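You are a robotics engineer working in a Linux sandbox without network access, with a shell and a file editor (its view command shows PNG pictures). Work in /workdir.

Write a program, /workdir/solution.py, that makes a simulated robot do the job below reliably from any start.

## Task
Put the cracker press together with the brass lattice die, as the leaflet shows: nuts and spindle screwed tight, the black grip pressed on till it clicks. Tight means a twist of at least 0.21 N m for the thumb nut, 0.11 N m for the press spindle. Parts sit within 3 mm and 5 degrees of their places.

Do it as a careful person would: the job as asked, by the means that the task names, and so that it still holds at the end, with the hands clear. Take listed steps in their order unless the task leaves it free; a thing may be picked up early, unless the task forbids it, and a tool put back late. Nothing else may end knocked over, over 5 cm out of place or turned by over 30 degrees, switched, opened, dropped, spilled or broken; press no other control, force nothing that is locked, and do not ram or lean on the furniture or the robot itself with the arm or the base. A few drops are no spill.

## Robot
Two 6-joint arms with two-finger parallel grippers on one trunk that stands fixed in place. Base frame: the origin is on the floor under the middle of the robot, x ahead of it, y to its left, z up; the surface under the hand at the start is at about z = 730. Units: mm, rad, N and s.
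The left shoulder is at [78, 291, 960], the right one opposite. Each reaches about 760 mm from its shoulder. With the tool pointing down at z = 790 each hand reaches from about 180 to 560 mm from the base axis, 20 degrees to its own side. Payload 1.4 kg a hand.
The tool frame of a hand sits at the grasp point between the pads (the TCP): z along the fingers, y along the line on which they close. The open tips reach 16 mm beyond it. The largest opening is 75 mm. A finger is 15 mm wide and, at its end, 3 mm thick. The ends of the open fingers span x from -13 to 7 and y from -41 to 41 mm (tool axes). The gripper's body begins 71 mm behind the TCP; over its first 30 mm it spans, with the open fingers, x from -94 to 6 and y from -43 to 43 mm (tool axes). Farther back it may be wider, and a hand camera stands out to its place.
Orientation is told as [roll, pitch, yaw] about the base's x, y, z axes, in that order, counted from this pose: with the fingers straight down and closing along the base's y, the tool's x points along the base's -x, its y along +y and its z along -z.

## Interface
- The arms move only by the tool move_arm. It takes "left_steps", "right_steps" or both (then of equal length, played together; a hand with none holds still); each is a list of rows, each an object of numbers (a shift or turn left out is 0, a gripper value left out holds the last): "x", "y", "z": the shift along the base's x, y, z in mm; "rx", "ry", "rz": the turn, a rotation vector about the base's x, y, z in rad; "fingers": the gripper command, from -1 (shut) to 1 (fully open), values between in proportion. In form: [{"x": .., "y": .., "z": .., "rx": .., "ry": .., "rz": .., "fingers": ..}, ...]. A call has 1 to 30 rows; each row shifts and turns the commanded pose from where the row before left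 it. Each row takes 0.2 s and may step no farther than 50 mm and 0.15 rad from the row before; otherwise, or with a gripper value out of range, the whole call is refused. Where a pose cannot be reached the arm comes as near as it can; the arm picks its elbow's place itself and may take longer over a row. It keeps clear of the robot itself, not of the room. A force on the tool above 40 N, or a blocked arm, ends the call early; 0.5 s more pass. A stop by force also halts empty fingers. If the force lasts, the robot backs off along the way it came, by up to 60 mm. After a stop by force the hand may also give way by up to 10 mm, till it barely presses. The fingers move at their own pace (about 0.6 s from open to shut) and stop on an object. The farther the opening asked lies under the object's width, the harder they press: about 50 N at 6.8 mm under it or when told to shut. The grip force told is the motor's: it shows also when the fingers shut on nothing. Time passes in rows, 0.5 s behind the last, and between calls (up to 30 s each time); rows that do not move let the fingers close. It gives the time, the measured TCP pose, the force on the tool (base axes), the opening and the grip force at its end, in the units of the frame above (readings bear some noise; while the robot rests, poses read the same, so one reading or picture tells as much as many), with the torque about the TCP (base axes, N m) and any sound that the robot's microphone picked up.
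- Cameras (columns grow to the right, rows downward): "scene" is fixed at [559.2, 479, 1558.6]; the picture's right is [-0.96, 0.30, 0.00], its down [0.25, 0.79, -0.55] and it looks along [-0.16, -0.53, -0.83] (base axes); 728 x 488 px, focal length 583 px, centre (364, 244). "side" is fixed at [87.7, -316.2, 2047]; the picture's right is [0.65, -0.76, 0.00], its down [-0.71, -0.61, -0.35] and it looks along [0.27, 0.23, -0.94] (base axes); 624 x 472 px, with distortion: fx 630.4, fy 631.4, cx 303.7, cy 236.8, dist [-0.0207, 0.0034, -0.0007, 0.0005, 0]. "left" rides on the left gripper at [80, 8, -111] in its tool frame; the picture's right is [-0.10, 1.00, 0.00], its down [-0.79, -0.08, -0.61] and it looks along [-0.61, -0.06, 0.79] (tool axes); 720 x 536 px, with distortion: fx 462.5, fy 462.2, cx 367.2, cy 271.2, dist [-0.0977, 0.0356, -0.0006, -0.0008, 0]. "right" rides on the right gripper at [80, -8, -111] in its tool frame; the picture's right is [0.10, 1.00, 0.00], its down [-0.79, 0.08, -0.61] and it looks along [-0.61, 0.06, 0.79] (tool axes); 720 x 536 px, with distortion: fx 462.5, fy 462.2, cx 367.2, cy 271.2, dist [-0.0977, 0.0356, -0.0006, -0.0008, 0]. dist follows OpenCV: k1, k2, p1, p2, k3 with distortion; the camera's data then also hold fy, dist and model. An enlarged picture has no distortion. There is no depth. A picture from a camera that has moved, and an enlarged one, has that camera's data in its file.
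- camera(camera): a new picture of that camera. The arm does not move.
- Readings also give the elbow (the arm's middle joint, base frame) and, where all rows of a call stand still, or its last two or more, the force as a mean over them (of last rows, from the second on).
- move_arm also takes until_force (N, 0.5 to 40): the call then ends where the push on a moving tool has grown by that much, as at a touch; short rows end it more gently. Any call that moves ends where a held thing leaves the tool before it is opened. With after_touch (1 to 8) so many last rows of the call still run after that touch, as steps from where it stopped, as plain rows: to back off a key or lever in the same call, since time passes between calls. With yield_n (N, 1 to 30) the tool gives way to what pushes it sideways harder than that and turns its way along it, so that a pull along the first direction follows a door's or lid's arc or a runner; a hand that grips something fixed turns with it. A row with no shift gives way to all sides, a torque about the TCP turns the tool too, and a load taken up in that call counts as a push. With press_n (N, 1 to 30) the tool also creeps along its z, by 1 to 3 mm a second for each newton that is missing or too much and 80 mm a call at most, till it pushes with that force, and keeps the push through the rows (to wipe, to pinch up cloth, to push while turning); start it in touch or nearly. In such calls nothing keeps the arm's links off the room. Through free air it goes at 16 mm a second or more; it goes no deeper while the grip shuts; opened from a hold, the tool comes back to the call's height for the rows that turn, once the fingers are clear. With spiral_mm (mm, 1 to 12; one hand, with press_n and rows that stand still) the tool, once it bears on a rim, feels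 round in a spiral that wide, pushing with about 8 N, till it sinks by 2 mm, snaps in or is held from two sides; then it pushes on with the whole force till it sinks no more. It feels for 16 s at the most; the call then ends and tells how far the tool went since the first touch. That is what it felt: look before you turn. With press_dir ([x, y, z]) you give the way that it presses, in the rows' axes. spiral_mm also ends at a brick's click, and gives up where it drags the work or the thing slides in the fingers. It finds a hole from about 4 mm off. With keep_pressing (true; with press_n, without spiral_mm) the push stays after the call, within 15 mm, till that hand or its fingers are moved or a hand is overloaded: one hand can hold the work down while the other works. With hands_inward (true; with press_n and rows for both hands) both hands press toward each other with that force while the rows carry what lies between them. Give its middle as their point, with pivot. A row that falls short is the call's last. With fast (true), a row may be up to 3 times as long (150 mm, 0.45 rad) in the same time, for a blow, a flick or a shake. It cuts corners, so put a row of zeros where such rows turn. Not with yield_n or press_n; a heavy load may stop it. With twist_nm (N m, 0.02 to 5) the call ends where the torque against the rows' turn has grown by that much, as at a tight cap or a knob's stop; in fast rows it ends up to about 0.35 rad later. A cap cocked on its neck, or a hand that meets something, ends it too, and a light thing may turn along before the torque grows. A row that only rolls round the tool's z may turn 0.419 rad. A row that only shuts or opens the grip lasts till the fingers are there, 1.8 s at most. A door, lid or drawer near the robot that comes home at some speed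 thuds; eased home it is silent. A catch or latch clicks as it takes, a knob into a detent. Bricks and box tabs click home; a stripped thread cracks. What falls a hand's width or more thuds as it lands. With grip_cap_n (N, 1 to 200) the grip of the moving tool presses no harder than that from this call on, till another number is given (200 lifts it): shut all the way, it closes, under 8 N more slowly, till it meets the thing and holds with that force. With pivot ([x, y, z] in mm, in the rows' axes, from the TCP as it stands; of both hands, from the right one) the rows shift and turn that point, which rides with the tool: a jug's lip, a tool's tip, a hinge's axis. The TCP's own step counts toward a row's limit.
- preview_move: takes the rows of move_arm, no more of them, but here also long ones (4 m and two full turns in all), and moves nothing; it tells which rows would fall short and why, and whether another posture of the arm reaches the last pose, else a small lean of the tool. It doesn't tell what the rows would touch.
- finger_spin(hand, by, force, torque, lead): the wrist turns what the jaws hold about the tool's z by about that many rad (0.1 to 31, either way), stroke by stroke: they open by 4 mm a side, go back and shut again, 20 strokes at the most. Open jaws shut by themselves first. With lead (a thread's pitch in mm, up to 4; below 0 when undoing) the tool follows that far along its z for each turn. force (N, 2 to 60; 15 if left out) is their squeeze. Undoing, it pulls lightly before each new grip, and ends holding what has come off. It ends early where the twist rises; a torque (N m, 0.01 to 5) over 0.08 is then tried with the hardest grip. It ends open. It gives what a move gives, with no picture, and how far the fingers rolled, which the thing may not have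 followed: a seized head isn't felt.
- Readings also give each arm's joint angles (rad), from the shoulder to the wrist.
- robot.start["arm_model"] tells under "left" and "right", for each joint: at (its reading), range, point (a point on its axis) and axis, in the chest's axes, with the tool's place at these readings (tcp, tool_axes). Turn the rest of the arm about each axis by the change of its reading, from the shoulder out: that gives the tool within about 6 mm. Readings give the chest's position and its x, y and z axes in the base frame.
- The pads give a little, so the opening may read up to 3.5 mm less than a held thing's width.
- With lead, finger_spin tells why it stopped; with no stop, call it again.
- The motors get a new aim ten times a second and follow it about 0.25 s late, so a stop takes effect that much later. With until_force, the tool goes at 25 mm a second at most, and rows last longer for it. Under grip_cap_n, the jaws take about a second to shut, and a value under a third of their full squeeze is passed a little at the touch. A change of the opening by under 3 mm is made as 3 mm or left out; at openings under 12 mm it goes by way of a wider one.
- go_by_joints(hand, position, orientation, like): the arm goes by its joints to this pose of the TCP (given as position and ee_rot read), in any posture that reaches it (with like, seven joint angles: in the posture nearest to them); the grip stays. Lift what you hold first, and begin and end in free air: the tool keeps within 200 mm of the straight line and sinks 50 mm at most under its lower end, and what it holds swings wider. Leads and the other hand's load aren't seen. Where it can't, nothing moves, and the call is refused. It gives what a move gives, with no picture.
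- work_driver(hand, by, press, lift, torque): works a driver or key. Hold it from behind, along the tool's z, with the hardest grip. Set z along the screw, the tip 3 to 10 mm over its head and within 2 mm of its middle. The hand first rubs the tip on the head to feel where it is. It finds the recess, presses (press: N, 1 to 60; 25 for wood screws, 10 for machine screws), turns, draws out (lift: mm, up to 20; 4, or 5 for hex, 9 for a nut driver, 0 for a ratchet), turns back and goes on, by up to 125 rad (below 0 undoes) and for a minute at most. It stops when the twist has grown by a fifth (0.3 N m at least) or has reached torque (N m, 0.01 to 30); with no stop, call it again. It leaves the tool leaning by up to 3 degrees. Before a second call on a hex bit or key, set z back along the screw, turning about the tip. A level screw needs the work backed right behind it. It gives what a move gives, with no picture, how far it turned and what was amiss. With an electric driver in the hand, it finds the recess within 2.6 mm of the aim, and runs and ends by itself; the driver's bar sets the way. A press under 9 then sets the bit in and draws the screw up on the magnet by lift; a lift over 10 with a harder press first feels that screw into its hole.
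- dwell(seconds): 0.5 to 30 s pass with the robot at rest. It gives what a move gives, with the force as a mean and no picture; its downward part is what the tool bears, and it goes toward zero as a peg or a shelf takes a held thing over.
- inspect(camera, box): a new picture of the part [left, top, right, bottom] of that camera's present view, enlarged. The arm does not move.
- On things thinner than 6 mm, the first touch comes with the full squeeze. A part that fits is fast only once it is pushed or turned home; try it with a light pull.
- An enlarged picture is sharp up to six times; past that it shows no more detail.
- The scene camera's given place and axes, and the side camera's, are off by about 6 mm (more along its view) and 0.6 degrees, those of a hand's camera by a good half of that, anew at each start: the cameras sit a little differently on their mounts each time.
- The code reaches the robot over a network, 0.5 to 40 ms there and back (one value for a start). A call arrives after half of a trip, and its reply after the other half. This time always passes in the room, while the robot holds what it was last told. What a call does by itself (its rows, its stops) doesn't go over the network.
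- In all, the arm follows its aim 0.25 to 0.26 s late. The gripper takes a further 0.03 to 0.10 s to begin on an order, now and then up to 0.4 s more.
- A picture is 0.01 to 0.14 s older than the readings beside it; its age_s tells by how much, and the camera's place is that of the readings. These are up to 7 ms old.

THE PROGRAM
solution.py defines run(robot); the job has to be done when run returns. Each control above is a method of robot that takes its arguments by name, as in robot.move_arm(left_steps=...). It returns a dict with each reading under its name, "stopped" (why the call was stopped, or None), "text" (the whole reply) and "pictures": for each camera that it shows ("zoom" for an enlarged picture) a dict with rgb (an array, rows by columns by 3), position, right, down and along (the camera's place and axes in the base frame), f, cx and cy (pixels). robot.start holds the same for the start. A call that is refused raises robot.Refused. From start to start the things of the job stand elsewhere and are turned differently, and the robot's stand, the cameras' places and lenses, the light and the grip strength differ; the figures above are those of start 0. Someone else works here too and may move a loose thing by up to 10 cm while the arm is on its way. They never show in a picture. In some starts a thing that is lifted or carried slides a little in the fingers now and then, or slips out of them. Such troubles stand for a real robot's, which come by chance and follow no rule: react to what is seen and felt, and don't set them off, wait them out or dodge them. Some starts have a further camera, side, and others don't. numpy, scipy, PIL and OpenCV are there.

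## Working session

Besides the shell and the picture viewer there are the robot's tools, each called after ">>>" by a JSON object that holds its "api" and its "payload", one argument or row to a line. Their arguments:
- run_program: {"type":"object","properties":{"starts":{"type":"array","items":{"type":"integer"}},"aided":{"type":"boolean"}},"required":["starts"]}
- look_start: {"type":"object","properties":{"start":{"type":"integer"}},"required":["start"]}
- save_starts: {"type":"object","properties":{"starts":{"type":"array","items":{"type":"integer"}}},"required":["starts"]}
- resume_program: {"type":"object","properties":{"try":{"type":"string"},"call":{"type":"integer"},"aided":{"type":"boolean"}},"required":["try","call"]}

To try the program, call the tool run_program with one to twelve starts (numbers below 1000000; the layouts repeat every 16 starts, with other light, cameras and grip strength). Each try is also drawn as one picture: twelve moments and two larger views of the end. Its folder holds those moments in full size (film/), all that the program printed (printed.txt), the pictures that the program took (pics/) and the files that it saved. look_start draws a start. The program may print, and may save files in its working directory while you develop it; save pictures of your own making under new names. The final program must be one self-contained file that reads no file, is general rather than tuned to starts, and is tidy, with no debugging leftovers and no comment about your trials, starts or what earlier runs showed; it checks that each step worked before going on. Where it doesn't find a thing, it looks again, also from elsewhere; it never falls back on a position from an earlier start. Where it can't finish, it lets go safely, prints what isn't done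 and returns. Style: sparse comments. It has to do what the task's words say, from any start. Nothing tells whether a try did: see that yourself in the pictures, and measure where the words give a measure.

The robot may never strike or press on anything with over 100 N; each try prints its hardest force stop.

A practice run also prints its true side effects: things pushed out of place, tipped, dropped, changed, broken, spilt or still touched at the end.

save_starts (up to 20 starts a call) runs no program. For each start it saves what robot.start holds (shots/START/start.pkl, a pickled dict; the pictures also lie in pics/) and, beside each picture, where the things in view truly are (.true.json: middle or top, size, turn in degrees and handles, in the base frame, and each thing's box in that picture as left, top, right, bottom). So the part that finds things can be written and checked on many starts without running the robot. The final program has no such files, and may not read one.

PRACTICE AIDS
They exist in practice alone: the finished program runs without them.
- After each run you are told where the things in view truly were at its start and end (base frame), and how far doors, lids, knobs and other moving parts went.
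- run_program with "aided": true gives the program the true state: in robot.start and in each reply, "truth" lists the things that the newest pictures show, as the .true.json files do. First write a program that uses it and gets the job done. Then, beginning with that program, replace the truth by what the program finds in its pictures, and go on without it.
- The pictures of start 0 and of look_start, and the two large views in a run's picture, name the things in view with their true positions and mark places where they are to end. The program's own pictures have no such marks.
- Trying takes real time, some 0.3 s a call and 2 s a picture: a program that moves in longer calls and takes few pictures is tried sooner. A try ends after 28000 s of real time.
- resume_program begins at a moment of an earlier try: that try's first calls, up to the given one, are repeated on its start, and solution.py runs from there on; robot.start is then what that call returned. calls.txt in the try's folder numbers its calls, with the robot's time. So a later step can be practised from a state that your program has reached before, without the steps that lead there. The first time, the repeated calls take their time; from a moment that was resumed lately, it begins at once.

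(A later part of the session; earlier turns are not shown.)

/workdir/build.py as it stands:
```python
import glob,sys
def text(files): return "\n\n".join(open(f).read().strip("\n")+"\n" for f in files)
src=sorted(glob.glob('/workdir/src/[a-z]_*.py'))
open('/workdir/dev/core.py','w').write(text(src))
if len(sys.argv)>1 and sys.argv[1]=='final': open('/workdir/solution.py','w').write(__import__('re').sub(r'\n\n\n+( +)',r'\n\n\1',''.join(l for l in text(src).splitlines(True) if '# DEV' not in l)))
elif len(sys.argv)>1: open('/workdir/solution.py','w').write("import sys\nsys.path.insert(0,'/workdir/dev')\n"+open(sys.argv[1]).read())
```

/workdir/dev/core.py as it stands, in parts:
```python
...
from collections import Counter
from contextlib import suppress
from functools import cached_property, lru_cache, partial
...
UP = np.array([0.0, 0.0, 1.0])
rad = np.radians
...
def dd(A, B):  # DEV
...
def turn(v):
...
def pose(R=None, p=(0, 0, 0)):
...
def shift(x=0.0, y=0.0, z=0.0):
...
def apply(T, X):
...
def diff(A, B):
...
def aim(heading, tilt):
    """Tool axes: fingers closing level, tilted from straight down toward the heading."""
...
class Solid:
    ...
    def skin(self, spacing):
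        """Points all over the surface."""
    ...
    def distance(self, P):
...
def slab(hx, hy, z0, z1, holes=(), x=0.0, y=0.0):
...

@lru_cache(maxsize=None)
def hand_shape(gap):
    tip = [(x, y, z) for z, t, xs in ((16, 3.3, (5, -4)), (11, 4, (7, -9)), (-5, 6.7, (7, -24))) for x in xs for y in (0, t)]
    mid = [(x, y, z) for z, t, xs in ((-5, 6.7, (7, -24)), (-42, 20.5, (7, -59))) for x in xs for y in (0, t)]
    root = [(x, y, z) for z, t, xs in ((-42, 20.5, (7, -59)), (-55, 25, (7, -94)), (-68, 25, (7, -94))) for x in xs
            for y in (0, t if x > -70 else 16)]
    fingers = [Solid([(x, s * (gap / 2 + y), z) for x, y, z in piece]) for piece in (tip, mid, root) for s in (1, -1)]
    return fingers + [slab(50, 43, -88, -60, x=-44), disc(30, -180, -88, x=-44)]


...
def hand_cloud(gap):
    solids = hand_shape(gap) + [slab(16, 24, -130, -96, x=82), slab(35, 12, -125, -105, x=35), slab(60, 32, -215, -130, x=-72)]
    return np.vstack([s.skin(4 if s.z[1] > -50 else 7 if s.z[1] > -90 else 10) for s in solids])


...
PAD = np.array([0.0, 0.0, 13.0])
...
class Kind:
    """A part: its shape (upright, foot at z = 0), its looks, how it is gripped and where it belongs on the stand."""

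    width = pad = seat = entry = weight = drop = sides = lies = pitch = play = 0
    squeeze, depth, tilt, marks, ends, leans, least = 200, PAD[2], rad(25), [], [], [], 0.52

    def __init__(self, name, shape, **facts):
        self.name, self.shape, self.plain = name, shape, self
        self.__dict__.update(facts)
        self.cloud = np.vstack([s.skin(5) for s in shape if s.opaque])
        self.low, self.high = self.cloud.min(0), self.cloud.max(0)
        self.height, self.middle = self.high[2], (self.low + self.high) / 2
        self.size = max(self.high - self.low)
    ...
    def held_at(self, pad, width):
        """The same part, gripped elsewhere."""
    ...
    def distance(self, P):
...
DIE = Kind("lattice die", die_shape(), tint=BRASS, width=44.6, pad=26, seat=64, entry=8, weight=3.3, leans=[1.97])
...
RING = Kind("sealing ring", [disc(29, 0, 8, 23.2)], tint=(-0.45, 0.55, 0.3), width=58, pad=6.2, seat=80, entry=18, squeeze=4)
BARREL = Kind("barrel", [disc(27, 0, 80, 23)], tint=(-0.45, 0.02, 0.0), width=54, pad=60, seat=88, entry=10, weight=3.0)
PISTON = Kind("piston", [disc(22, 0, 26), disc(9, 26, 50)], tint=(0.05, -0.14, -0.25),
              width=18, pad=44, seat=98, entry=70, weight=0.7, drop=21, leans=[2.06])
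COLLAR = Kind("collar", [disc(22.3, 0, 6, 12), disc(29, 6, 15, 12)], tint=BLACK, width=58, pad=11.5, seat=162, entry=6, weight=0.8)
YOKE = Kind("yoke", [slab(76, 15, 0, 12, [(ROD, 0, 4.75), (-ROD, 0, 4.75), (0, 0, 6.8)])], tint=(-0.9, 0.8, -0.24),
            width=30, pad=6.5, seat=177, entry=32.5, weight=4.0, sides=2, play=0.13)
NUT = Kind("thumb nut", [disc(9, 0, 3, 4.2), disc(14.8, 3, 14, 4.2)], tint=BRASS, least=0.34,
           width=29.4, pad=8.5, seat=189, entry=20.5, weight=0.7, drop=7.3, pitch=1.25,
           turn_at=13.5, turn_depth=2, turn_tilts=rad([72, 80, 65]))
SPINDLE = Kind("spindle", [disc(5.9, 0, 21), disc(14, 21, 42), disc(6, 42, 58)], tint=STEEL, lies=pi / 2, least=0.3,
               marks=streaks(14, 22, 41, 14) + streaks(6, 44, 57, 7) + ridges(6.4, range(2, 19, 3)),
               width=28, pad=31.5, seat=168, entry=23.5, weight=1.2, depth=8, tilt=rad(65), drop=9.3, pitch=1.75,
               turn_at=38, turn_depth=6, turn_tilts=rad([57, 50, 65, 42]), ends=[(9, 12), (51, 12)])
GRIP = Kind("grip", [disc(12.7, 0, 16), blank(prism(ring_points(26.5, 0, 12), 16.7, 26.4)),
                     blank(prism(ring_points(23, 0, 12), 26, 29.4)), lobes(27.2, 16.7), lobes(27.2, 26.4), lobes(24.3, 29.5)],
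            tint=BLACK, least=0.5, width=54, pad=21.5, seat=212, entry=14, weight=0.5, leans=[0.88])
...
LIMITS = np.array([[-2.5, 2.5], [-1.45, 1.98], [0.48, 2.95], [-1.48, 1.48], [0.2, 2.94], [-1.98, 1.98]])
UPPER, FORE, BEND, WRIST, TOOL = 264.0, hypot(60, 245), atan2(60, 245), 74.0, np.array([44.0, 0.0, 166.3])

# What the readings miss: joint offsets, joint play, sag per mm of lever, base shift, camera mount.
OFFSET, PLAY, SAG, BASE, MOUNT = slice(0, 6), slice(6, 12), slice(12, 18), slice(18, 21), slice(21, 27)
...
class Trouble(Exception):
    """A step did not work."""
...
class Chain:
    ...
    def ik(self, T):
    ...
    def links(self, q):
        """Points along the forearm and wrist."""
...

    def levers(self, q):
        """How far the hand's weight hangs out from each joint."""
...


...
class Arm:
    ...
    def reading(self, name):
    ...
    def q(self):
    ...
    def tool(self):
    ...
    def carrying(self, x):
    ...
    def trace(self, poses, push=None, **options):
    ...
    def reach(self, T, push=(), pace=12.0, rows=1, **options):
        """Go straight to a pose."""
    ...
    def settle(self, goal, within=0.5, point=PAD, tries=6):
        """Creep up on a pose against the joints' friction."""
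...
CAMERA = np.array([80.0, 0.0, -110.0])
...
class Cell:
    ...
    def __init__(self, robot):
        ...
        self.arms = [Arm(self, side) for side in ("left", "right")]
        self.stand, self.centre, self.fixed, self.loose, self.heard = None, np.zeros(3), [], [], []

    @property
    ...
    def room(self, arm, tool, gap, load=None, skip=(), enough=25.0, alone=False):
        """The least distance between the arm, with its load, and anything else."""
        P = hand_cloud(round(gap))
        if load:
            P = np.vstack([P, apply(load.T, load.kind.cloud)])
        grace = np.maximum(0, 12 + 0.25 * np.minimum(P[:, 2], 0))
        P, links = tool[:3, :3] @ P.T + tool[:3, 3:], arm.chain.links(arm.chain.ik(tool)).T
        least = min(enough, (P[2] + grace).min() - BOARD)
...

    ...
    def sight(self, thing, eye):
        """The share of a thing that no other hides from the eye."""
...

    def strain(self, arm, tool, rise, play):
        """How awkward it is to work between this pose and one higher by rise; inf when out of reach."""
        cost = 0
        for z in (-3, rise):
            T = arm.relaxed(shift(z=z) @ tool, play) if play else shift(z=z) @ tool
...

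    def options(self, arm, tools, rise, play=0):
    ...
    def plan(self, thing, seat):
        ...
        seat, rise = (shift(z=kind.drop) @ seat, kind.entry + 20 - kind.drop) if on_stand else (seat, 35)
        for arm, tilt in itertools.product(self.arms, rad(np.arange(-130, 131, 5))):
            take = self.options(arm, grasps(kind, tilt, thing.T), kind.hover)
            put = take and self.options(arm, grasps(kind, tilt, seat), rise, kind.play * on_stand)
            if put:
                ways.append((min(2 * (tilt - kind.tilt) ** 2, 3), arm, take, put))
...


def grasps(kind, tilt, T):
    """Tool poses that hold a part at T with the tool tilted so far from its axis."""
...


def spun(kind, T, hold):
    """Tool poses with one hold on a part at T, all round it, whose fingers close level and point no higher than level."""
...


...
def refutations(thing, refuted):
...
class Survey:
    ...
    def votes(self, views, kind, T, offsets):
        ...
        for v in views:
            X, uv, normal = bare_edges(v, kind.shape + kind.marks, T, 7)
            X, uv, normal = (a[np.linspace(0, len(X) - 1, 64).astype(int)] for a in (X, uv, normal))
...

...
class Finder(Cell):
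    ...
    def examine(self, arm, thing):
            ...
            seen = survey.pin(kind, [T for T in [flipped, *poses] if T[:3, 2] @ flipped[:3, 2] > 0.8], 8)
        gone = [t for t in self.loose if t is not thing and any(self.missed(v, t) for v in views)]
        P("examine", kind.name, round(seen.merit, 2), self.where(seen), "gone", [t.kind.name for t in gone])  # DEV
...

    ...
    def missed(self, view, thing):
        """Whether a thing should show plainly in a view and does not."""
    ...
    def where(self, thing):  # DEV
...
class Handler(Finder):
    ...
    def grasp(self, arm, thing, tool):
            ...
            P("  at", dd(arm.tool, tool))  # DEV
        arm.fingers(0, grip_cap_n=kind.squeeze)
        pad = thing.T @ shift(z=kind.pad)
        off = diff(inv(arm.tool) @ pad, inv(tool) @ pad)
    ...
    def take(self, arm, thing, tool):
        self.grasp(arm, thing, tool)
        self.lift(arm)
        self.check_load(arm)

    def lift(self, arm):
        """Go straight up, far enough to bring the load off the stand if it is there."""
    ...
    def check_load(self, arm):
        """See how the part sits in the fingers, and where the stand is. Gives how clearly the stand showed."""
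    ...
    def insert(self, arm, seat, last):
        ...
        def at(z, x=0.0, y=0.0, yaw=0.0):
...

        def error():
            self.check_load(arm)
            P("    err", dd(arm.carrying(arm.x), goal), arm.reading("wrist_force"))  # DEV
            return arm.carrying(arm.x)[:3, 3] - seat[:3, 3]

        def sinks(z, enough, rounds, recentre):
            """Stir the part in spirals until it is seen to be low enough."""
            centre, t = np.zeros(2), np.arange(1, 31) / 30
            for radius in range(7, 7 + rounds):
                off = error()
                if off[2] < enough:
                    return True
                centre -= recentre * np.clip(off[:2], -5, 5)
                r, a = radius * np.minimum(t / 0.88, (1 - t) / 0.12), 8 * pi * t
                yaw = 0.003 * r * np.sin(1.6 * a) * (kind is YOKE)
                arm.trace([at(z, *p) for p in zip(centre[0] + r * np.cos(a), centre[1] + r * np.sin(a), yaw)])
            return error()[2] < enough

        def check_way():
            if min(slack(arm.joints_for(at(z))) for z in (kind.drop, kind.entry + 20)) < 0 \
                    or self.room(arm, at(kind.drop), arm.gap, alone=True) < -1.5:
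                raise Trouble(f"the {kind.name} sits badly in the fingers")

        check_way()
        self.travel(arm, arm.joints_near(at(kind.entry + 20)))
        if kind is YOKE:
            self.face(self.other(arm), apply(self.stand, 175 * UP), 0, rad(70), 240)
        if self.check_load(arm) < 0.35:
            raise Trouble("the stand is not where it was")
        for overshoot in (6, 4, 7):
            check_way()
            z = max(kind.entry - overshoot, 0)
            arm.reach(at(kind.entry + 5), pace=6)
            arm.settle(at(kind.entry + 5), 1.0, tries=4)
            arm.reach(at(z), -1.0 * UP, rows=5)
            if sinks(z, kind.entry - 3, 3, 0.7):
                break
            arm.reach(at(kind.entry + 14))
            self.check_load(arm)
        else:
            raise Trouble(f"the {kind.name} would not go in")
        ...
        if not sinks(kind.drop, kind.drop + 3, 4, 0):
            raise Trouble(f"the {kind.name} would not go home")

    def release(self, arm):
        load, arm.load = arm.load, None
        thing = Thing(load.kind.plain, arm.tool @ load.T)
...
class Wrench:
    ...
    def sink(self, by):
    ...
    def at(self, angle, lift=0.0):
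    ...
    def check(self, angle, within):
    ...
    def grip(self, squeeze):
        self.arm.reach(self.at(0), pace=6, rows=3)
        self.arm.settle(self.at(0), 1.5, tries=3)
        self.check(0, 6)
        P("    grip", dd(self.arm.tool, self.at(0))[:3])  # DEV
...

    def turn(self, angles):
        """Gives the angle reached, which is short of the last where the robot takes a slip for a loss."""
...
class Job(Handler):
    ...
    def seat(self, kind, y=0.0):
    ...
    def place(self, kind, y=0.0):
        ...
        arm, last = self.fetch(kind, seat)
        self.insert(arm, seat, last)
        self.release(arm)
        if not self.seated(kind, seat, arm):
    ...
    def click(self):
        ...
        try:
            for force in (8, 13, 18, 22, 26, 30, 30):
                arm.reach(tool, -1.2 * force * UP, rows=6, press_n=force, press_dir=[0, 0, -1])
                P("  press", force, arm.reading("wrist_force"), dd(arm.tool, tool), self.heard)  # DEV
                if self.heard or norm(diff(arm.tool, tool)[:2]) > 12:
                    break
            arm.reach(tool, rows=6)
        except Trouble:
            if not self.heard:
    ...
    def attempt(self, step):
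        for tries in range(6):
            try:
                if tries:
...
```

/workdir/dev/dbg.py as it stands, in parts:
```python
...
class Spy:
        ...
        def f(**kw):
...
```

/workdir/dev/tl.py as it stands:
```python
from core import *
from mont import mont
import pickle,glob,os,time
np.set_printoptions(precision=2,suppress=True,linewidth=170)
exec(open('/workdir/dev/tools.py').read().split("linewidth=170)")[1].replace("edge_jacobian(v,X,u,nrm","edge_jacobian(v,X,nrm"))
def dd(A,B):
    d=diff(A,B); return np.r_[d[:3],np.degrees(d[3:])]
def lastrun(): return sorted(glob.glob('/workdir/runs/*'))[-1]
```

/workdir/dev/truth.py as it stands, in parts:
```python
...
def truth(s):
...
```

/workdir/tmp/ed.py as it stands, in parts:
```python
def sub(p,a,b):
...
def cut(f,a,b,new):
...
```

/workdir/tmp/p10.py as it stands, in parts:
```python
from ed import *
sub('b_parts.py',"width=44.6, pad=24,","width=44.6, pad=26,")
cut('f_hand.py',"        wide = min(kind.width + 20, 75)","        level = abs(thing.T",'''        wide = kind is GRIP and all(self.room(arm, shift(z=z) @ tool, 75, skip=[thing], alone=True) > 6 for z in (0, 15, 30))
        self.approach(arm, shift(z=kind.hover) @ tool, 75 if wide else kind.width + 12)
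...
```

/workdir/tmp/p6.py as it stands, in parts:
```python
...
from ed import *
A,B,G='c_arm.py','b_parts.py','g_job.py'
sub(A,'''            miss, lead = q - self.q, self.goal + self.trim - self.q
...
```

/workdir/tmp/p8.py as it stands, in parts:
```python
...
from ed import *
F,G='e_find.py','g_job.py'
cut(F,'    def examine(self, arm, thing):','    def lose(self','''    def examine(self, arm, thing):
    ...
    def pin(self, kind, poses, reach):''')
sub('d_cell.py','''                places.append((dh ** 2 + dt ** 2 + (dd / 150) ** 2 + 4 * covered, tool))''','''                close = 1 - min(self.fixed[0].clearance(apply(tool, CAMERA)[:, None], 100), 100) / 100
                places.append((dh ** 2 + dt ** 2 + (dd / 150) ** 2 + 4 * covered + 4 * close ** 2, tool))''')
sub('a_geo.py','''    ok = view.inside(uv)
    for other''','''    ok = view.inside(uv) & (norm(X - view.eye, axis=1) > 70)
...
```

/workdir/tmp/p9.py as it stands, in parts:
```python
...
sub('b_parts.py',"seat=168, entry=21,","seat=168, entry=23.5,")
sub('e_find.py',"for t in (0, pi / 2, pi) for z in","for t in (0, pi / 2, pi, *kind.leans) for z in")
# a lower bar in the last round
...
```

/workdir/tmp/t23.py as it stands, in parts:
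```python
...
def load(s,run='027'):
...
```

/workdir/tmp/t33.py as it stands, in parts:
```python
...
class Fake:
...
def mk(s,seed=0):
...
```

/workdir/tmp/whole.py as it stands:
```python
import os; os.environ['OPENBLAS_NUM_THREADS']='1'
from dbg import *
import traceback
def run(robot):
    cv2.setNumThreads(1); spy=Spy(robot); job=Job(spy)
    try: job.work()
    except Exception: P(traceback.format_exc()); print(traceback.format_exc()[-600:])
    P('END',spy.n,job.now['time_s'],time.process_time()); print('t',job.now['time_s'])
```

```bash
cd /workdir; cat dev/dbg.py; cat tmp/t33.py; cat tmp/e7.py
```

```text
from tl import *
import core
LOG=None
def P(*a):
    global LOG
    if LOG is None: LOG=open('log.txt','w')
    print(*a,file=LOG,flush=True)
class Spy:
    def __init__(s,robot,n=0): s.r=robot; s.Refused=robot.Refused; s.n=n; s.start=robot.start; s.truth={}; s.note(robot.start); s.rec=[]
    def note(s,r):
        for t in r.get('truth') or []:
            k=t['name']
            if k=='thumb nut': continue
            s.truth[k]=t
        if r.get('truth'):
            n=[t for t in r['truth'] if t['name']=='thumb nut']
            s.nuts=list({tuple(t['centre']):t for t in n}.values())
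    def __getattr__(s,name):
        def f(**kw):
            s.n+=1
            r=getattr(s.r,name)(**kw); s.note(r)
            if r.get('stopped'): P('   STOP',s.n,name,r['stopped'])
            return r
        return f
def tp(spy,name):
    t=spy.truth[name]; return t['centre'],t['yaw'],t['tilt']
def checkpoint(cell,name,extra=None):
    r=cell.robot; cell.robot=None; now=cell.now; cell.now={k:v for k,v in now.items() if k!='pictures'}
    pickle.dump((r.n,cell,extra),open(f'ck_{name}.pkl','wb')); cell.robot=r; cell.now=now; P('CHECKPOINT',name,r.n,'t',cell.now['time_s'])
def restore(robot,path):
    n,cell,extra=pickle.load(open(path,'rb')); cell.robot=Spy(robot,n); cell.now.update(robot.start)
    for a in cell.arms:
        if not hasattr(a,'goal'): a.goal,a.trim,a.push=a.chain.ik(a.cmd),np.zeros(6),np.zeros(6)
    return cell,extra
def keep(name,obj): pickle.dump(obj,open(name+'.pkl','wb'))
def shot(name,v,items=(),scale=1,gamma=.8): cv2.imwrite(name+'.png',draw(v,list(items),scale,None,gamma)[...,::-1])
KN=dict(zip('lattice die,star die,sealing ring,press barrel,piston,barrel collar,press yoke,thumb nut,press spindle,hand grip'.split(','),(DIE,STAR,RING,BARREL,PISTON,COLLAR,YOKE,NUT,SPINDLE,GRIP)))
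def truepose(t):
    k=KN[t['name']]
    T=shift(*t['centre'])@spin(rad(t['yaw']))
    if t['tilt']>45: T=T@spin(pi/2)@tip(pi/2)
    return T@shift(*-k.middle)
def setup(robot):
    spy=Spy(robot); c=Cell(spy); t=spy.truth['star die']['centre']
    c.stand=shift(t[0]+135,t[1]-240,742); c.things=[Thing(FRAME,c.stand),Thing(LEAFLET,c.stand),Thing(SOCKET,c.stand@shift(82,-151))]
    c.things+=[Thing(KN[t['name']],truepose(t)) for t in list(spy.truth.values())+spy.nuts if t['name'] in KN]
    for a in c.arms:
        P('fingers',a.find_fingers(robot.start['pictures'][a.side]))
    for a in c.arms: c.travel(a,PARK)
    for a in c.arms:
        target=apply(c.stand,(0,0,90)); d=target-a.chain.base; h0=atan2(d[1],d[0])
        for dh,tilt,dist in((0,20,330),(35,35,300),(-35,35,300),(0,50,260),(0,10,260)):
            q=a.joints_for(facing(target,h0+rad(dh),rad(tilt),dist))
            if slack(q)<0 or c.room(a,a.tool_at(q),75)<20: P('skip',dh,tilt); continue
            c.travel(a,q); v=a.look(); T0=v.T; s=a.anchor(v,STAND,c.stand,c.around(c.stand,c.things[0])); P(a.side,round(s,2),dd(T0,v.T))
        c.travel(a,PARK)
    return c
def box_of(view,X,margin=12):
    uv=view.pixel(X); lo,hi=uv.min(0)-margin,uv.max(0)+margin; size=np.array([view.w,view.h])
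    k=np.clip(((hi-lo)/size).max(),1/6,1); a=np.clip((lo+hi-k*size)/2,0,size*(1-k))
    return [int(x) for x in(*a,*(a+k*size))]
def pick(c,thing,seat,rise,tag=''):
    k=thing.kind; cost,a,A,B=c.plan(thing,seat,rise); P('plan',k.name,a.side,round(cost,1),np.degrees(atan2(-A[2,0],-A[2,2])))
    o=c.other(a)
    if norm(o.q-PARK)>.2: c.travel(o,PARK)
    G=inv(thing.T)@A; a.fingers(min(75,k.width+12),grip_cap_n=k.squeeze); c.travel(a,a.joints_for(shift(z=k.hover)@A))
    for i in range(2):
        v=a.look(); cov=a.doubt(v,thing.T)+spread(3,3,.1,.001,.001,.05)
        T,s,_=locate(v,k.shape,thing.T,cov,c.around(thing.T,thing)); P('  seen',round(s,2),dd(T,thing.T)); thing.T=T
        goal=shift(*(T[:3,3]-(A@inv(G))[:3,3]))@A
        if k.sides: goal=T@G
        if i==0: a.reach(goal)
        a.settle(goal,1.,tries=4); P('  at',dd(a.tool,goal))
    a.fingers(0); P('  gap',a.gap,a.reading('gripper_force')); held=inv(a.tool)@thing.T; held[1,3]-=(held@shift(z=k.pad))[1,3]
    c.things.remove(thing); a.load=Thing(k,held); a.reach(shift(z=k.hover+10)@a.tool);P('  lag',(a.goal-a.q)*1e3,'unit',a.chain.jacobian(a.q)[2]/STIFFNESS*1e3); a.P[PLAY,PLAY]+=np.diag(PLAY_SIZE**2)
    v=a.look(); z=a.look(box_of(v,apply(a.tool@held,k.cloud))); keep('hand'+tag,(v,z,held))
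    T,s,cov=locate(z,k.shape,a.tool@held,spread(1.5,1.5,1.5,.02,.02,.02)); shot('hand'+tag,z,[(k.shape,T)],2)
    P('  in hand',round(s,2),dd(inv(a.tool)@T,held),np.sqrt(np.diag(cov)),a.gap); a.load.T=inv(a.tool)@T
    return a,B@inv(G)

def seer(c,a,seat):
    k=a.load.kind
    def see(tag,save=False):
        v=a.look(); T,s,_=locate(v,k.shape,a.tool@a.load.T,spread(.7,.7,.7,.01,.01,.01)); v.covers.append((k.shape,T))
        held=inv(a.tool)@T; s2=a.anchor(v,STAND,c.stand,c.around(c.stand,c.things[0]))
        if save: shot(tag,v,[(k.shape,a.tool@held),(STAND,c.stand)],2)
        P(tag,round(s,2),round(s2,2),'held',dd(held,a.load.T)[[0,1,2,4]],'err',dd(a.tool@held,seat),'F',a.reading('wrist_force'),'lag',np.round((a.goal-a.q)*1e3))
        return v
    return see
def getv(f):
    v,items=pickle.load(open(f,'rb')); v.tone=cv2.GaussianBlur(16*np.sqrt(v.rgb.astype(np.float32)+8),(0,0),.7); return v,items
def sheet(files,cols=3,w=520,crop=None,fn='/workdir/tmp/a.png',gamma=.8):
    ims=[]
    for f in files:
        v,items=getv(f); im=draw(v,[i for i in items if any(s.lines or s.circle for s in i[0])],2,None,gamma)
        ims.append(im if crop is None else im[crop[1]*2:crop[3]*2,crop[0]*2:crop[2]*2])
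    mont(ims,cols,w,fn,[os.path.basename(f)[:-4] for f in files])
def nut_truth(c,p):
    t=min(c.robot.nuts,key=lambda t:norm(np.array(t['centre'])-p)); return t['centre'],t['yaw'],t['tilt']
def wrench(a):
    q=a.q; tau=STIFFNESS*(a.chain.ik(a.cmd)-q); return np.linalg.solve(a.chain.jacobian(q).T,tau)*(1,1,1,1e-3,1e-3,1e-3)
def retone(v):
    v.tone=cv2.GaussianBlur(16*np.sqrt(v.rgb.astype(np.float32)+8),(0,0),.7); return v
def snap(name,view,items):
    v=view.lean(); v.rgb=cv2.imencode('.jpg',v.rgb,[1,95])[1]; cov=v.covers; v.covers=[(v.gap,cov[0][1]),(75,cov[1][1])]
    names={id(k.shape):k for k in (*PARTS,FRAME)}; keep(name,(v,[(names.get(id(s),'Y'),T) for s,T in items]))
def getv(f):
    v,items=pickle.load(open(f,'rb')); v.rgb=cv2.imdecode(v.rgb,1); v.covers=[(hand_shape(g),T) for g,T in v.covers]
    return retone(v),[(YOKED if k=='Y' else k.shape,T) for k,T in items]
def _screws(s,seat):
    out=[]
    if 'press yoke' in s.truth:
        y=s.truth['press yoke']; out.append(('yoke',y['centre'][2],y.get('tilt')))
        out+=[(t['centre'][2],t.get('yaw'),t.get('tilt')) for t in sorted(getattr(s,'nuts',[]),key=lambda t:-t['centre'][1]) if t['centre'][2]>900]
        t=s.truth.get('press spindle')
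        if t and t['centre'][2]>900: out.append(('sp',t['centre'][2],t.get('yaw'),t.get('tilt')))
    return out
Spy.screws=_screws
def retone(v):
    for k in ('tone','grain'): v.__dict__.pop(k,None)
    return v
def slim(view):
    v=view.lean(); v.rgb=cv2.imencode('.jpg',v.rgb,[1,95])[1]; v.covers=[(v.gap,v.covers[0][1]),(75,v.covers[1][1])]; return v
def fat(v):
    v.rgb=cv2.imdecode(v.rgb,1); v.covers=[(hand_shape(g),T) for g,T in v.covers]; return v
def stash(name,stand,fixed,loose,views): keep(name,(stand,fixed,loose,[slim(v) for v in views]))
def unstash(f):
    a,b,c,V=pickle.load(open(f,'rb')); return a,b,c,[fat(v) for v in V]
from t26 import *
import dbg,core
dbg.P=lambda *a:0
class Fake:
    def __init__(s,st):
        s.start=pickle.load(open(f'/workdir/shots/{st%16}/start.pkl','rb')); s.n=0; s.t=0; s.bad=0
    Refused=KeyError
    def screws(s,*a): return []
    def move_arm(s,**k):
        out={'stopped':None}
        for a in s.job.arms:
            rows=k.get(a.side+'_steps')
            if not rows: continue
            T=getattr(a,'sent',a.read)
            for r in rows:
                T=nudge(T,np.array([r.get(x,0) for x in 'x y z rx ry rz'.split()])); s.t+=.2
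                if slack(a.chain.ik(T))<-0.005: s.bad+=1
                if 'fingers' in r: out[a.side+'_finger_gap']=max((r['fingers']+1)*37.5,s.width if r['fingers']<-.99 else 0)
            a.sent=T; T=a.chain.fk(a.goal); out[a.side+'_position']=T[:3,3]; out[a.side+'_joint angles']=np.insert(a.goal,2,0); out[a.side+'_ee_rot']=Rotation.from_matrix(T[:3,:3]@DOWN).as_euler('xyz'); s.t+=.5
        return out
class J(Job):
    def snap(s,*a): pass
    def stash(s,*a): pass
    def mark(s,*a): pass
    def grasp(s,arm,t,tool): s.robot.width=t.kind.width; super().grasp(arm,t,tool)
    def shunt(s,*a): print('[shunt',end='] '); return super().shunt(*a)
    def call(s,n,**k):
        r=super().call(n,**k); s.heard.append('snap'); return r
    def face(s,arm,target,heading,tilt,distance,thing=None):
        super().face(arm,target,heading,tilt,distance,thing); T=arm.tool
        if 0: print('[watch',np.degrees([atan2(T[1,2],T[0,2]),acos(-T[2,2])]).round(),round(norm(apply(T,CAMERA)-target)),end='] ')
        if thing and s.sight(thing,apply(T,CAMERA))<.9: print('[sight',thing.kind.name,round(s.sight(thing,apply(T,CAMERA)),2),end='] ')
    def tour(s,arm,stops):
        v=super().tour(arm,stops)
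        if len(v)<len(stops): print('[views',len(v),len(stops),end='] ')
        return v
_st=Wrench.grip
def grip(w,*a):
    w.job.robot.width=w.kind.width; return _st(w,*a)
Wrench.grip=grip
Fake.truth={}
_sw=Wrench.sweep
def sweep(w):
    r=_sw(w)
    if r[2]<1.8 or abs(acos(-r[1][2,2])-w.kind.turn_tilts[0])>.01: print('[sweep',w.kind.name[-3:],r[0].side,round(r[2],1),round(np.degrees(acos(-r[1][2,2]))),end='] ')
    return r
Wrench.sweep=sweep
def gbj(s,hand,**k):
    a=s.job.arms[hand=='right']; a.sent=a.read; return {'stopped':None}
Fake.go_by_joints=gbj
REAL=bool(os.environ.get('REAL'))
_loc,_pin=core.locate,Survey.pin
def loc(v,sh,T,cov,*a,**k):
    if REAL: _loc(v,sh,T,cov,*a,**k)
    return T,1,cov
def pin(s,k,poses,r):
    if REAL: _pin(s,k,poses,r)
    return Thing(k,poses[0],1)
core.locate=loc; Survey.pin=pin
if not REAL:
    Survey.__init__=lambda *a:None; Arm.learn=lambda *a:1; Arm.doubt=lambda *a:0; Job.missed=lambda *a:False
def camera(s,camera):
    a=s.job.arms[camera=='right']; p=dict(s.start['pictures'][camera]); T=a.read@s.on[camera]
    p.update(position=T[:3,3],right=T[:3,0],down=T[:3,1],along=T[:3,2]); s.t+=.1; return {'pictures':{camera:p}}
Fake.camera=camera
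def mk(s,seed=0):
    rng=np.random.default_rng(s+100*seed); (x0,y0),L,_=truth(s); f=Fake(s); j=J(f); f.job=j; f.on={a.side:inv(a.read)@View(f.start['pictures'][a.side]).T for a in j.arms}
    e=np.r_[rng.normal(0,6,2),0]; st=shift(*e)@shift(x0,y0,742); j.stand=st; j.centre=st[:3,3]; j.fixed=[Thing(FRAME,st),Thing(LEAFLET,st)]
    for a in j.arms: a.x[OFFSET]=rng.normal(0,1,6)*ERROR_SIZE[OFFSET]; a.x[BASE]=e
    j.loose=[Thing(KN[t['name']],shift(*e)@truepose({'yaw':0,'tilt':0,**t})) for t in L if t['name'] in KN]+[Thing(SOCKET,st@shift(82,-151))]
    if s>=16:
        st,fixed,j.loose,_=pickle.load(open(sorted(glob.glob(f'/workdir/runs/028_start{s}/s*_survey.pkl'))[0],'rb'))
        j.stand=st; j.centre=st[:3,3]; j.fixed=fixed
        for a in j.arms: a.x[BASE]=st[:3,3]-(x0,y0,742)
    return j
if __name__=='__main__':
  for s in map(int,sys.argv[1:]):
    j=mk(s); t0=time.time(); print(s,end=' ')
    for name,step in list(j.steps())[1:]:
        try: step()
        except Trouble as e: print('FAIL',name,e,end=' '); break
        if j.robot.bad: print('[bad',name,j.robot.bad,end='] '); j.robot.bad=0
    else:
        try: [j.park(a) for a in j.arms]
        except Trouble as e: print('FAIL park',e)
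    print(len(j.loose),'cpu',round(time.time()-t0),'sim',round(j.robot.t),flush=True)
import os; os.environ['OPENBLAS_NUM_THREADS']='1'
from dbg import *
import traceback,dbg,core
np.set_printoptions(precision=2,suppress=True,linewidth=200)
def state(j):
    t=j.robot.truth
    return ' | '.join(f"{k.split()[-1]} {t[k]['centre']} {t[k].get('tilt')}" for k in ('press stand','lattice die','sealing ring','press barrel','piston','barrel collar','press yoke') if k in t and t[k]['centre'][2]>800)
def run(robot):
    cv2.setNumThreads(1); s=os.getcwd().split('start')[-1]
    j,_=restore(robot,f'/workdir/runs/043_start{s}/ck_05.pkl')
    try:
        seat=j.seat(COLLAR); arm,last=j.fetch(COLLAR,seat); j.insert(arm,seat,last); P('IN',state(j)); P(j.robot.truth['barrel collar'])
        T=arm.tool_at(arm.goal)
        for d in ((1,0),(0,1),(-1,0),(0,-1),(0,0)):
            for m in (5,10):
                arm.reach(shift(m*d[0],m*d[1],0)@T,-1.5*UP,rows=4); arm.look(); P('PUSH',d,m,dd(arm.tool,T)[:3],state(j))
        j.release(arm); arm.look(); P('REL',state(j)); j.seated(COLLAR,seat,arm)
        j.make_way(); j.place(YOKE); P('YOKE',state(j))
    except Exception: P(traceback.format_exc())
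```

```bash
cd /workdir; for r in runs/043_start*; do echo $r; grep "  press" $r/log.txt | cut -c1-150; done; grep -h "^  at " runs/043_start*/log.txt | python3 -c "
import sys,numpy as np
v=np.array([np.linalg.norm([float(x) for x in l.split('[')[1].split(']')[0].split()[:3]]) for l in sys.stdin]); print(len(v),np.sort(v)[-15:].round(1),np.median(v))"; grep -h "^    grip " runs/043_start*/log.txt | python3 -c "
import sys,numpy as np
v=np.array([np.linalg.norm([float(x) for x in l.split('[')[1].split(']')[0].split()[:3]]) for l in sys.stdin]); print(len(v),np.sort(v)[-15:].round(1),np.median(v))"
```

```text
runs/043_start48
runs/043_start49
  press 8 [-8.6  3.2  6.5] [-0.94 -1.47 -0.93  0.07  0.02  0.36] []
  press 13 [-1.1  1.3 17.5] [-0.32  1.25 -3.71  0.18  0.03  0.76] ['snap']
runs/043_start51
  press 8 [ 1.6 -0.3 11.2] [ 1.12  1.09 -1.29  0.23 -0.44  0.24] []
  press 13 [-0.2  0.3 16.2] [ 0.38  1.82 -3.77  0.39 -0.58  0.37] ['snap']
runs/043_start53
  press 8 [ 2.9  1.4 12.3] [ 3.38  0.67  0.2   0.49 -1.24  0.08] []
  press 13 [-4.5 -1.7 14.5] [ 7.17  3.28 -3.39  0.73 -2.14  0.19] []
  press 18 [ 1.3  2.2 22.4] [ 9.29  3.64 -7.17  0.74 -2.42  0.09] ['snap']
runs/043_start54
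  press 8 [ 1.5 -0.3 11. ] [ 1.21  1.19 -0.42  0.32 -0.44 -0.02] []
  press 13 [-1.3  0.3 15.8] [-0.12  1.89 -2.72  0.34 -0.3  -0.01] []
  press 18 [-3.9  1.4 22.4] [-1.83  3.26 -7.03  0.73  0.29  0.11] ['snap']
runs/043_start57
  press 8 [ 1.   0.9 12.7] [-0.22  4.19 -0.14  1.11 -0.34  0.4 ] []
  press 13 [-0.2 -0.3 18.7] [-1.23  4.69 -3.17  1.15  0.07  0.44] ['snap']
runs/043_start58
  press 8 [-3.  -0.7 10.6] [-2.27 -1.03 -1.57 -0.06 -0.86 -0.28] []
  press 13 [-1.4  0.  17. ] [-2.71 -2.56 -3.9  -0.26 -0.57 -0.47] []
  press 18 [-2.9  0.  21.4] [-4.75 -3.04 -8.03 -0.75  0.15 -0.56] ['snap']
runs/043_start59
  press 8 [-5.9  1.9  8.4] [-1.85  0.14 -2.05 -0.68 -0.48 -0.35] []
  press 13 [ 2.2 -1.6 19.2] [-1.4   2.71 -4.23 -0.55 -0.17  0.19] []
  press 18 [-3.5  0.8 21.4] [-3.81  2.7  -9.15  0.1   0.85  0.09] ['snap']
runs/043_start60
  press 8 [ 4.   1.9 14.8] [-1.01 -0.5   0.25 -0.   -0.59  0.29] []
  press 13 [-4.2 -1.6 16.7] [-1.9  -0.76 -2.04 -0.07 -0.44  0.46] []
  press 18 [-3.8 -2.3 21.5] [-4.69 -1.35 -6.74 -0.53  0.59  0.59] ['snap']
runs/043_start61
  press 8 [-5.3 -1.3  8.3] [ 0.06 -0.5   0.53  0.2  -0.45  0.05] []
  press 13 [ 1.4 -1.  17.7] [-0.85 -0.21 -1.68  0.1  -0.38  0.08] ['snap']
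runs/043_start62
  press 8 [ 6.3  0.4 13.8] [ 0.05 -0.54 -1.02 -0.07 -0.67 -0.01] []
  press 13 [-5.6 -3.2 13.6] [-0.79 -1.26 -3.56 -0.36 -0.03 -0.14] []
  press 18 [-4.  -0.9 20.9] [-2.24 -2.16 -8.02 -1.09  0.55 -0.11] ['snap']
runs/043_start63
  press 8 [ 1.9  1.6 11.7] [ 3.37  1.87 -0.73  0.91 -1.65  0.37] []
  press 13 [ 1.4  2.5 16.1] [ 9.99  4.11 -3.99  1.52 -3.07  0.46] []
  press 8 [ 2.6  0.9 11.8] [ 0.25  0.5  -0.26  0.44 -0.08  0.2 ] []
  press 13 [ 1.1  0.6 16.1] [ 1.58  2.81 -2.5   0.68 -0.72  0.25] []
  press 18 [ 0.6  1.6 22.1] [ 2.94  2.69 -7.12  0.57 -0.73  0.26] ['snap']
261 [ 3.   3.1  3.1  3.2  3.3  3.3  3.4  3.5  3.7  4.   4.2  4.6  6.5 25.4
 25.7] 0.9318261640456336
849 [4.5 4.6 4.7 4.7 4.7 4.8 4.8 4.9 5.1 5.1 5.1 5.2 5.2 5.4 5.8] 1.3568714014231416
```

```bash
cd /workdir; cp -r src src_bak7; cat > tmp/p11.py <<'EOF'
from ed import *
# 1 wrist motor
sub('a_geo.py',"slab(35, 12, -125, -105, x=35), slab(60, 32, -215, -130, x=-72)]","slab(35, 12, -125, -105, x=35), slab(12, 18, -120, -88, x=-82)]")
sub('c_arm.py',"""np.array([44.0, 0.0, 166.3])
""","""np.array([44.0, 0.0, 166.3])
MOTOR = slab(63.5, 32, -49, 36, x=-31.5).skin(10)
""")
sub('c_arm.py','''    def levers(self, q):''','''    def motor(self, q):
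        """Points on the wrist's motor, which does not turn with the hand, in the tool's frame."""
        return MOTOR @ turn([self.s * q[4], 0, 0]) @ turn([0, q[5], 0]) @ self.rest - TOOL

    def levers(self, q):''')
sub('d_cell.py','''        P = hand_cloud(round(gap))
        if load:
            P = np.vstack([P, apply(load.T, load.kind.cloud)])
''','''        q = arm.chain.ik(tool)
        P = np.vstack([hand_cloud(round(gap)), arm.chain.motor(q), *([apply(load.T, load.kind.cloud)] if load else [])])
''')
sub('d_cell.py',"arm.chain.links(arm.chain.ik(tool)).T","arm.chain.links(q).T")
# 4 spindle
sub('b_parts.py',"tilt=rad(65), drop=9.3, pitch=1.75,","tilt=rad(65), drop=11, sunk=4.5, pitch=1.75,")
sub('b_parts.py',"""    squeeze, depth, tilt, marks, ends, leans, least = 200, PAD[2], rad(25), [], [], [], 0.52
""","""    squeeze, depth, tilt, sunk, least = 200, PAD[2], rad(25), 3, 0.52
    marks = ends = leans = ()
""")
sub('e_find.py',"kind.shape + kind.marks","[*kind.shape, *kind.marks]")
# 2, 3, 5 insertion
cut('f_hand.py','''        def error():''','''        def check_way():''','''        def error():
            self.check_load(arm)
            P("    err", dd(arm.carrying(arm.x), goal), arm.reading("wrist_force"))  # DEV
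            return offset()

        def offset():
            return arm.carrying(arm.x)[:3, 3] - seat[:3, 3]

        def stir(z, centre, radius, enough):
            """Circle wider and wider until the part is felt to sink."""
            for k in range(4):
                t = np.linspace(k, k + 1, 10 + 2 * k)[1:]
                r, a = radius * t / 4, 2 * pi * t
                yaw = 0.003 * r * np.sin(1.6 * a) * (kind is YOKE)
                arm.trace([at(z, *p) for p in zip(centre[0] + r * np.cos(a), centre[1] + r * np.sin(a), yaw)])
                P("      turn", k, offset(), arm.reading("wrist_force"))  # DEV
                if offset()[2] < enough - 0.5:
                    break
            arm.reach(at(z, *centre), None, pace=4)

        def sinks(z, enough, rounds, recentre):
            """Stir the part until it is seen to be low enough."""
            centre = np.zeros(2)
            for radius in range(6, 6 + rounds):
                off = error()
                if off[2] < enough:
                    return True
                centre = np.clip(centre - recentre * off[:2], -5, 5)
                stir(z, centre, radius, enough)
            return error()[2] < enough

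        def slide_to_middle():
            """The seat has play. As the part's height is known there, its place follows from the line of sight."""
            lead = np.zeros(2)
            for _ in range(3):
                off, ray = offset(), apply(seat, kind.height * UP) - apply(arm.tool, CAMERA)
                off = off[:2] - off[2] * ray[:2] / min(ray[2], -0.6 * norm(ray))
                P("    middle", off, self.robot.truth.get("barrel collar", {}).get("centre"))  # DEV
                if norm(off) < 0.8:
                    break
                lead = np.clip(lead - 1.3 * off, -5, 5)
                arm.reach(at(0, *lead), -1.0 * UP, rows=4)
                error()

''')
sub('f_hand.py','''        if self.check_load(arm) < 0.35:
            raise Trouble("the stand is not where it was")
        for overshoot in (6, 4, 7):
            check_way()
            z = max(kind.entry - overshoot, 0)
''','''        if self.check_load(arm) < 0.35:
            arm.reach(at(kind.entry + 10), pace=6)
            if self.check_load(arm) < 0.35:
                raise Trouble("the stand is not where it was")
        for overshoot in (3, 1.5, 4):
            check_way()
            z = max(kind.entry - kind.sunk - overshoot, 0)
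''')
sub('f_hand.py',"if sinks(z, kind.entry - 3, 3, 0.7):","if sinks(z, kind.entry - kind.sunk, 3, 0.7):")
sub('f_hand.py','''            raise Trouble(f"the {kind.name} would not go home")
''','''            raise Trouble(f"the {kind.name} would not go home")
        if kind in (DIE, BARREL, COLLAR):
            slide_to_middle()
''')
# 6 grasp
sub('f_hand.py','''        arm.fingers(0, grip_cap_n=kind.squeeze)
        pad =''','''        if norm(diff(arm.tool, tool)[:3]) > 7:
            raise Trouble(f"the hand is held up on its way to the {kind.name}")
        arm.fingers(0, grip_cap_n=kind.squeeze)
        pad =''')
sub('f_hand.py','''        self.grasp(arm, thing, tool)
        self.lift(arm)''','''        with self.trying(tool):
            self.grasp(arm, thing, tool)
        self.lift(arm)''')
sub('g_job.py','''        self.insert(arm, seat, last)
''','''        with self.trying(last):
            self.insert(arm, seat, last)
''')
sub('a_geo.py',"from contextlib import suppress","from contextlib import contextmanager, suppress")
sub('d_cell.py','''        self.stand, self.centre, self.fixed, self.loose, self.heard = None, np.zeros(3), [], [], []
''','''        self.stand, self.centre = None, np.zeros(3)
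        self.fixed, self.loose, self.heard, self.shunned = [], [], [], []
''')
sub('d_cell.py','''    def strain(self, arm, tool, rise, play):
        """How awkward it is to work between this pose and one higher by rise; inf when out of reach."""
        cost = 0
''','''    @contextmanager
    def trying(self, tool):
        """A tool pose at which something goes wrong counts as awkward for the rest of the step."""
        self.shunned.append(tool)
        yield
        self.shunned.pop()

    def strain(self, arm, tool, rise, play):
        """How awkward it is to work between this pose and one higher by rise; inf when out of reach."""
        cost = sum(2 * np.exp(-(norm(T[:3, :3] - tool[:3, :3]) / 0.4) ** 2 - (norm(T[:3, 3] - tool[:3, 3]) / 30) ** 2)
                   for T in self.shunned)
''')
sub('g_job.py','''        for tries in range(6):
''','''        self.shunned = []
        for tries in range(8):
''')
cut('d_cell.py','def grasps(','def spun(','''@lru_cache(maxsize=None)
def holds(kind):
    """By tilt from a part's axis: the tool poses, in its frame, at which the fingers meet it only where they grip."""
    fingers = hand_cloud(round(kind.width + 5))
    ways = [(tilt, shift(z=kind.pad) @ pose(aim(0, tilt)) @ shift(z=-kind.depth)) for tilt in rad(np.arange(-130, 131, 5))]
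    return [(tilt, hold) for tilt, hold in ways if kind.distance(apply(hold, fingers)).min() > 0]


''')
sub('d_cell.py','def holds(kind)','def grasps(kind)')
sub('d_cell.py','''        for arm, tilt in itertools.product(self.arms, rad(np.arange(-130, 131, 5))):
            take = self.options(arm, grasps(kind, tilt, thing.T), kind.hover)
            put = take and self.options(arm, grasps(kind, tilt, seat), rise, kind.play * on_stand)
''','''        for arm, (tilt, hold) in itertools.product(self.arms, grasps(kind)):
            take = self.options(arm, spun(kind, thing.T, hold), kind.hover)
            put = take and self.options(arm, spun(kind, seat, hold), rise, kind.play * on_stand)
''')
# 7
sub('g_job.py','''        self.arm.settle(self.at(0), 1.5, tries=3)
        self.check(0, 6)''','''        self.arm.settle(self.at(0), 1.5, tries=4)
        self.check(0, 8)''')
# 8
sub('g_job.py','''        try:
            for force in (8, 13, 18, 22, 26, 30, 30):
                arm.reach(tool, -1.2 * force * UP, rows=6, press_n=force, press_dir=[0, 0, -1])
                P("  press", force, arm.reading("wrist_force"), dd(arm.tool, tool), self.heard)  # DEV
                if self.heard or norm(diff(arm.tool, tool)[:2]) > 12:
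                    break
''','''        lead = np.zeros(2)
        try:
            for force in (7, 11, 15, 19, 23, 27, 30, 30):
                arm.reach(shift(*lead) @ tool, -1.2 * force * UP, rows=6, press_n=force, press_dir=[0, 0, -1])
                P("  press", force, arm.reading("wrist_force"), dd(arm.tool, tool), self.heard)  # DEV
                off = diff(arm.tool, tool)[:2]
                if self.heard or norm(off) > 9:
                    break
                lead -= 0.7 * off
''')
# 9
sub('e_find.py','''        gone = [t for t in self.loose if t is not thing and any(self.missed(v, t) for v in views)]''',
'''        gone = [t for t in self.loose if t is not thing and not refutations(t, self.refuted) and any(self.missed(v, t) for v in views)]''')
EOF
cd tmp && python3 p11.py && cd .. && python3 build.py && cd dev && python3 -c "
from core import *
for k in (DIE,RING,BARREL,PISTON,COLLAR,YOKE,NUT,SPINDLE,GRIP,SPINDLE.held_at(9,12),SPINDLE.held_at(51,12)):
    t=np.degrees([a for a,_ in grasps(k)]).round().astype(int); g=np.split(t,np.where(np.diff(t)>5)[0]+1); print(k.name,k.pad,[(x[0],x[-1]) for x in g if len(x)])
"; grep -n "grasps(" /workdir/src/*.py /workdir/tmp/t33.py /workdir/tmp/t26.py
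```

```text
lattice die 26 [(np.int64(-70), np.int64(105))]
sealing ring 6.2 [(np.int64(-130), np.int64(130))]
barrel 60 [(np.int64(-130), np.int64(130))]
piston 44 [(np.int64(-80), np.int64(120))]
collar 11.5 [(np.int64(-130), np.int64(130))]
yoke 6.5 [(np.int64(-130), np.int64(-95)), (np.int64(-65), np.int64(85)), (np.int64(115), np.int64(130))]
thumb nut 8.5 [(np.int64(-130), np.int64(130))]
spindle 31.5 [(np.int64(-130), np.int64(130))]
grip 21.5 [(np.int64(-130), np.int64(130))]
spindle 9 [(np.int64(-130), np.int64(-70)), (np.int64(110), np.int64(130))]
spindle 51 [(np.int64(-50), np.int64(10)), (np.int64(50), np.int64(100))]
/workdir/src/d_cell.py:209:        for arm, (tilt, hold) in itertools.product(self.arms, grasps(kind)):
/workdir/src/d_cell.py:225:def grasps(kind):
```

```bash
cd /workdir/tmp; (OPENBLAS_NUM_THREADS=1 python3 t33.py 32 33 34 35 36 37 38 39 > o1.txt 2>&1 &) ; OPENBLAS_NUM_THREADS=1 python3 t33.py 40 41 42 43 44 45 46 47 > o2.txt 2>&1; sleep 20; cat o1.txt o2.txt | cut -c1-400
```

```text
32 [shunt] 2 cpu 39 sim 1510
33 2 cpu 27 sim 1465
40 [bad set in the lattice die 1] 2 cpu 25 sim 1491
41 2 cpu 22 sim 1488
Traceback (most recent call last):
  File "/workdir/tmp/t33.py", line 78, in <module>
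    j=mk(s); t0=time.time(); print(s,end=' ')
  File "/workdir/tmp/t33.py", line 72, in mk
    st,fixed,j.loose,_=pickle.load(open(sorted(glob.glob(f'/workdir/runs/028_start{s}/s*_survey.pkl'))[0],'rb'))
                                        ~~~~~~~~~~~~~~~~~~~~~~~~~~~~~~~~~~~~~~~~~~~~~~~~~~~~~~~~~~~~~~^^^
IndexError: list index out of range
```

```bash
cd /workdir; ls runs/028_start*/s*_survey.pkl 2>/dev/null | head -30; ls runs/0[34]*_start*/s*_survey.pkl | awk -F/ '{print $2}' | sort -u | tr '\n' ' '; df -h /workdir | tail -1; cat tmp/o1.txt | tail -8 | cut -c1-300
```

```text
runs/028_start32/s0040_survey.pkl
runs/028_start33/s0040_survey.pkl
runs/028_start34/s0040_survey.pkl
runs/028_start35/s0040_survey.pkl
runs/028_start36/s0040_survey.pkl
runs/028_start37/s0040_survey.pkl
runs/028_start38/s0040_survey.pkl
runs/028_start39/s0040_survey.pkl
runs/028_start40/s0040_survey.pkl
runs/028_start41/s0040_survey.pkl
runs/028_start44/s0040_survey.pkl
runs/028_start46/s0040_survey.pkl
038_start32 038_start33 038_start36 038_start39 038_start40 038_start44 039_start32 039_start34 039_start36 039_start39 039_start40 039_start44 042_start35 042_start37 042_start38 042_start39 042_start41 042_start42 042_start43 042_start45 042_start46 042_start47 043_start48 043_start49 043_start51 043_start53 043_start54 043_start57 043_start58 043_start59 043_start60 043_start61 043_start62 043_start63 /dev/vda        252G  7.7G   74G  10% /
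32 [shunt] 2 cpu 39 sim 1510
33 2 cpu 27 sim 1465
```

```bash
cd /workdir/tmp; sed -i "s#glob.glob(f'/workdir/runs/028_start{s}/s\*_survey.pkl'))\[0\]#glob.glob(f'/workdir/runs/0*_start{s}/s00*_survey.pkl'))[0]#" t33.py; grep -n "survey.pkl" t33.py | cut -c1-200; OPENBLAS_NUM_THREADS=1 python3 t33.py 42 43 44 45 46 47 > o2.txt 2>&1; cat o1.txt o2.txt | cut -c1-400; ps aux | grep t33 | head
```

```text
72:        st,fixed,j.loose,_=pickle.load(open(sorted(glob.glob(f'/workdir/runs/0*_start{s}/s00*_survey.pkl'))[0],'rb'))
32 [shunt] 2 cpu 39 sim 1510
33 2 cpu 27 sim 1465
34 2 cpu 30 sim 1482
35 2 cpu 31 sim 1455
36 [shunt] 2 cpu 35 sim 1509
37 2 cpu 30 sim 1490
38 2 cpu 35 sim 1472
39 2 cpu 22 sim 1481
42 2 cpu 33 sim 1464
43 2 cpu 30 sim 1471
44 2 cpu 21 sim 1498
45 2 cpu 21 sim 1465
46 2 cpu 27 sim 1479
47 [bad set in the lattice die 1] 2 cpu 26 sim 1497
agent    10405  0.0  0.0   4320  2640 ?        S    11:48   0:00 grep t33
```

```bash
cd /workdir/tmp; cat > t43.py <<'EOF'
from t33 import *
import traceback
_m=Fake.move_arm
def m(s,**k):
    b=s.bad; r=_m(s,**k)
    if s.bad>b: print([f.name for f in traceback.extract_stack()[-9:-1]], [ (a.goal.round(2)) for a in s.job.arms], len(list(k.values())[0]))
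    return r
Fake.move_arm=m
for s in (40,47):
    j=mk(s); j.place(DIE)
EOF
OPENBLAS_NUM_THREADS=1 python3 t43.py
```

```text
['face', 'face', 'travel', 'glide', 'follow', 'run', 'call', 'call'] [array([-0.45, -0.1 ,  1.75,  1.2 ,  1.57,  0.  ]), array([0.78, 0.53, 1.48, 1.04, 1.56, 0.02])] 10
['face', 'face', 'travel', 'glide', 'follow', 'run', 'call', 'call'] [array([0.27, 0.52, 1.58, 1.05, 1.6 , 0.01]), array([-0.45, -0.1 ,  1.75,  1.2 ,  1.57,  0.  ])] 10
```

```bash
cd /workdir; python3 build.py tmp/whole.py
```

```text
(no output)
```

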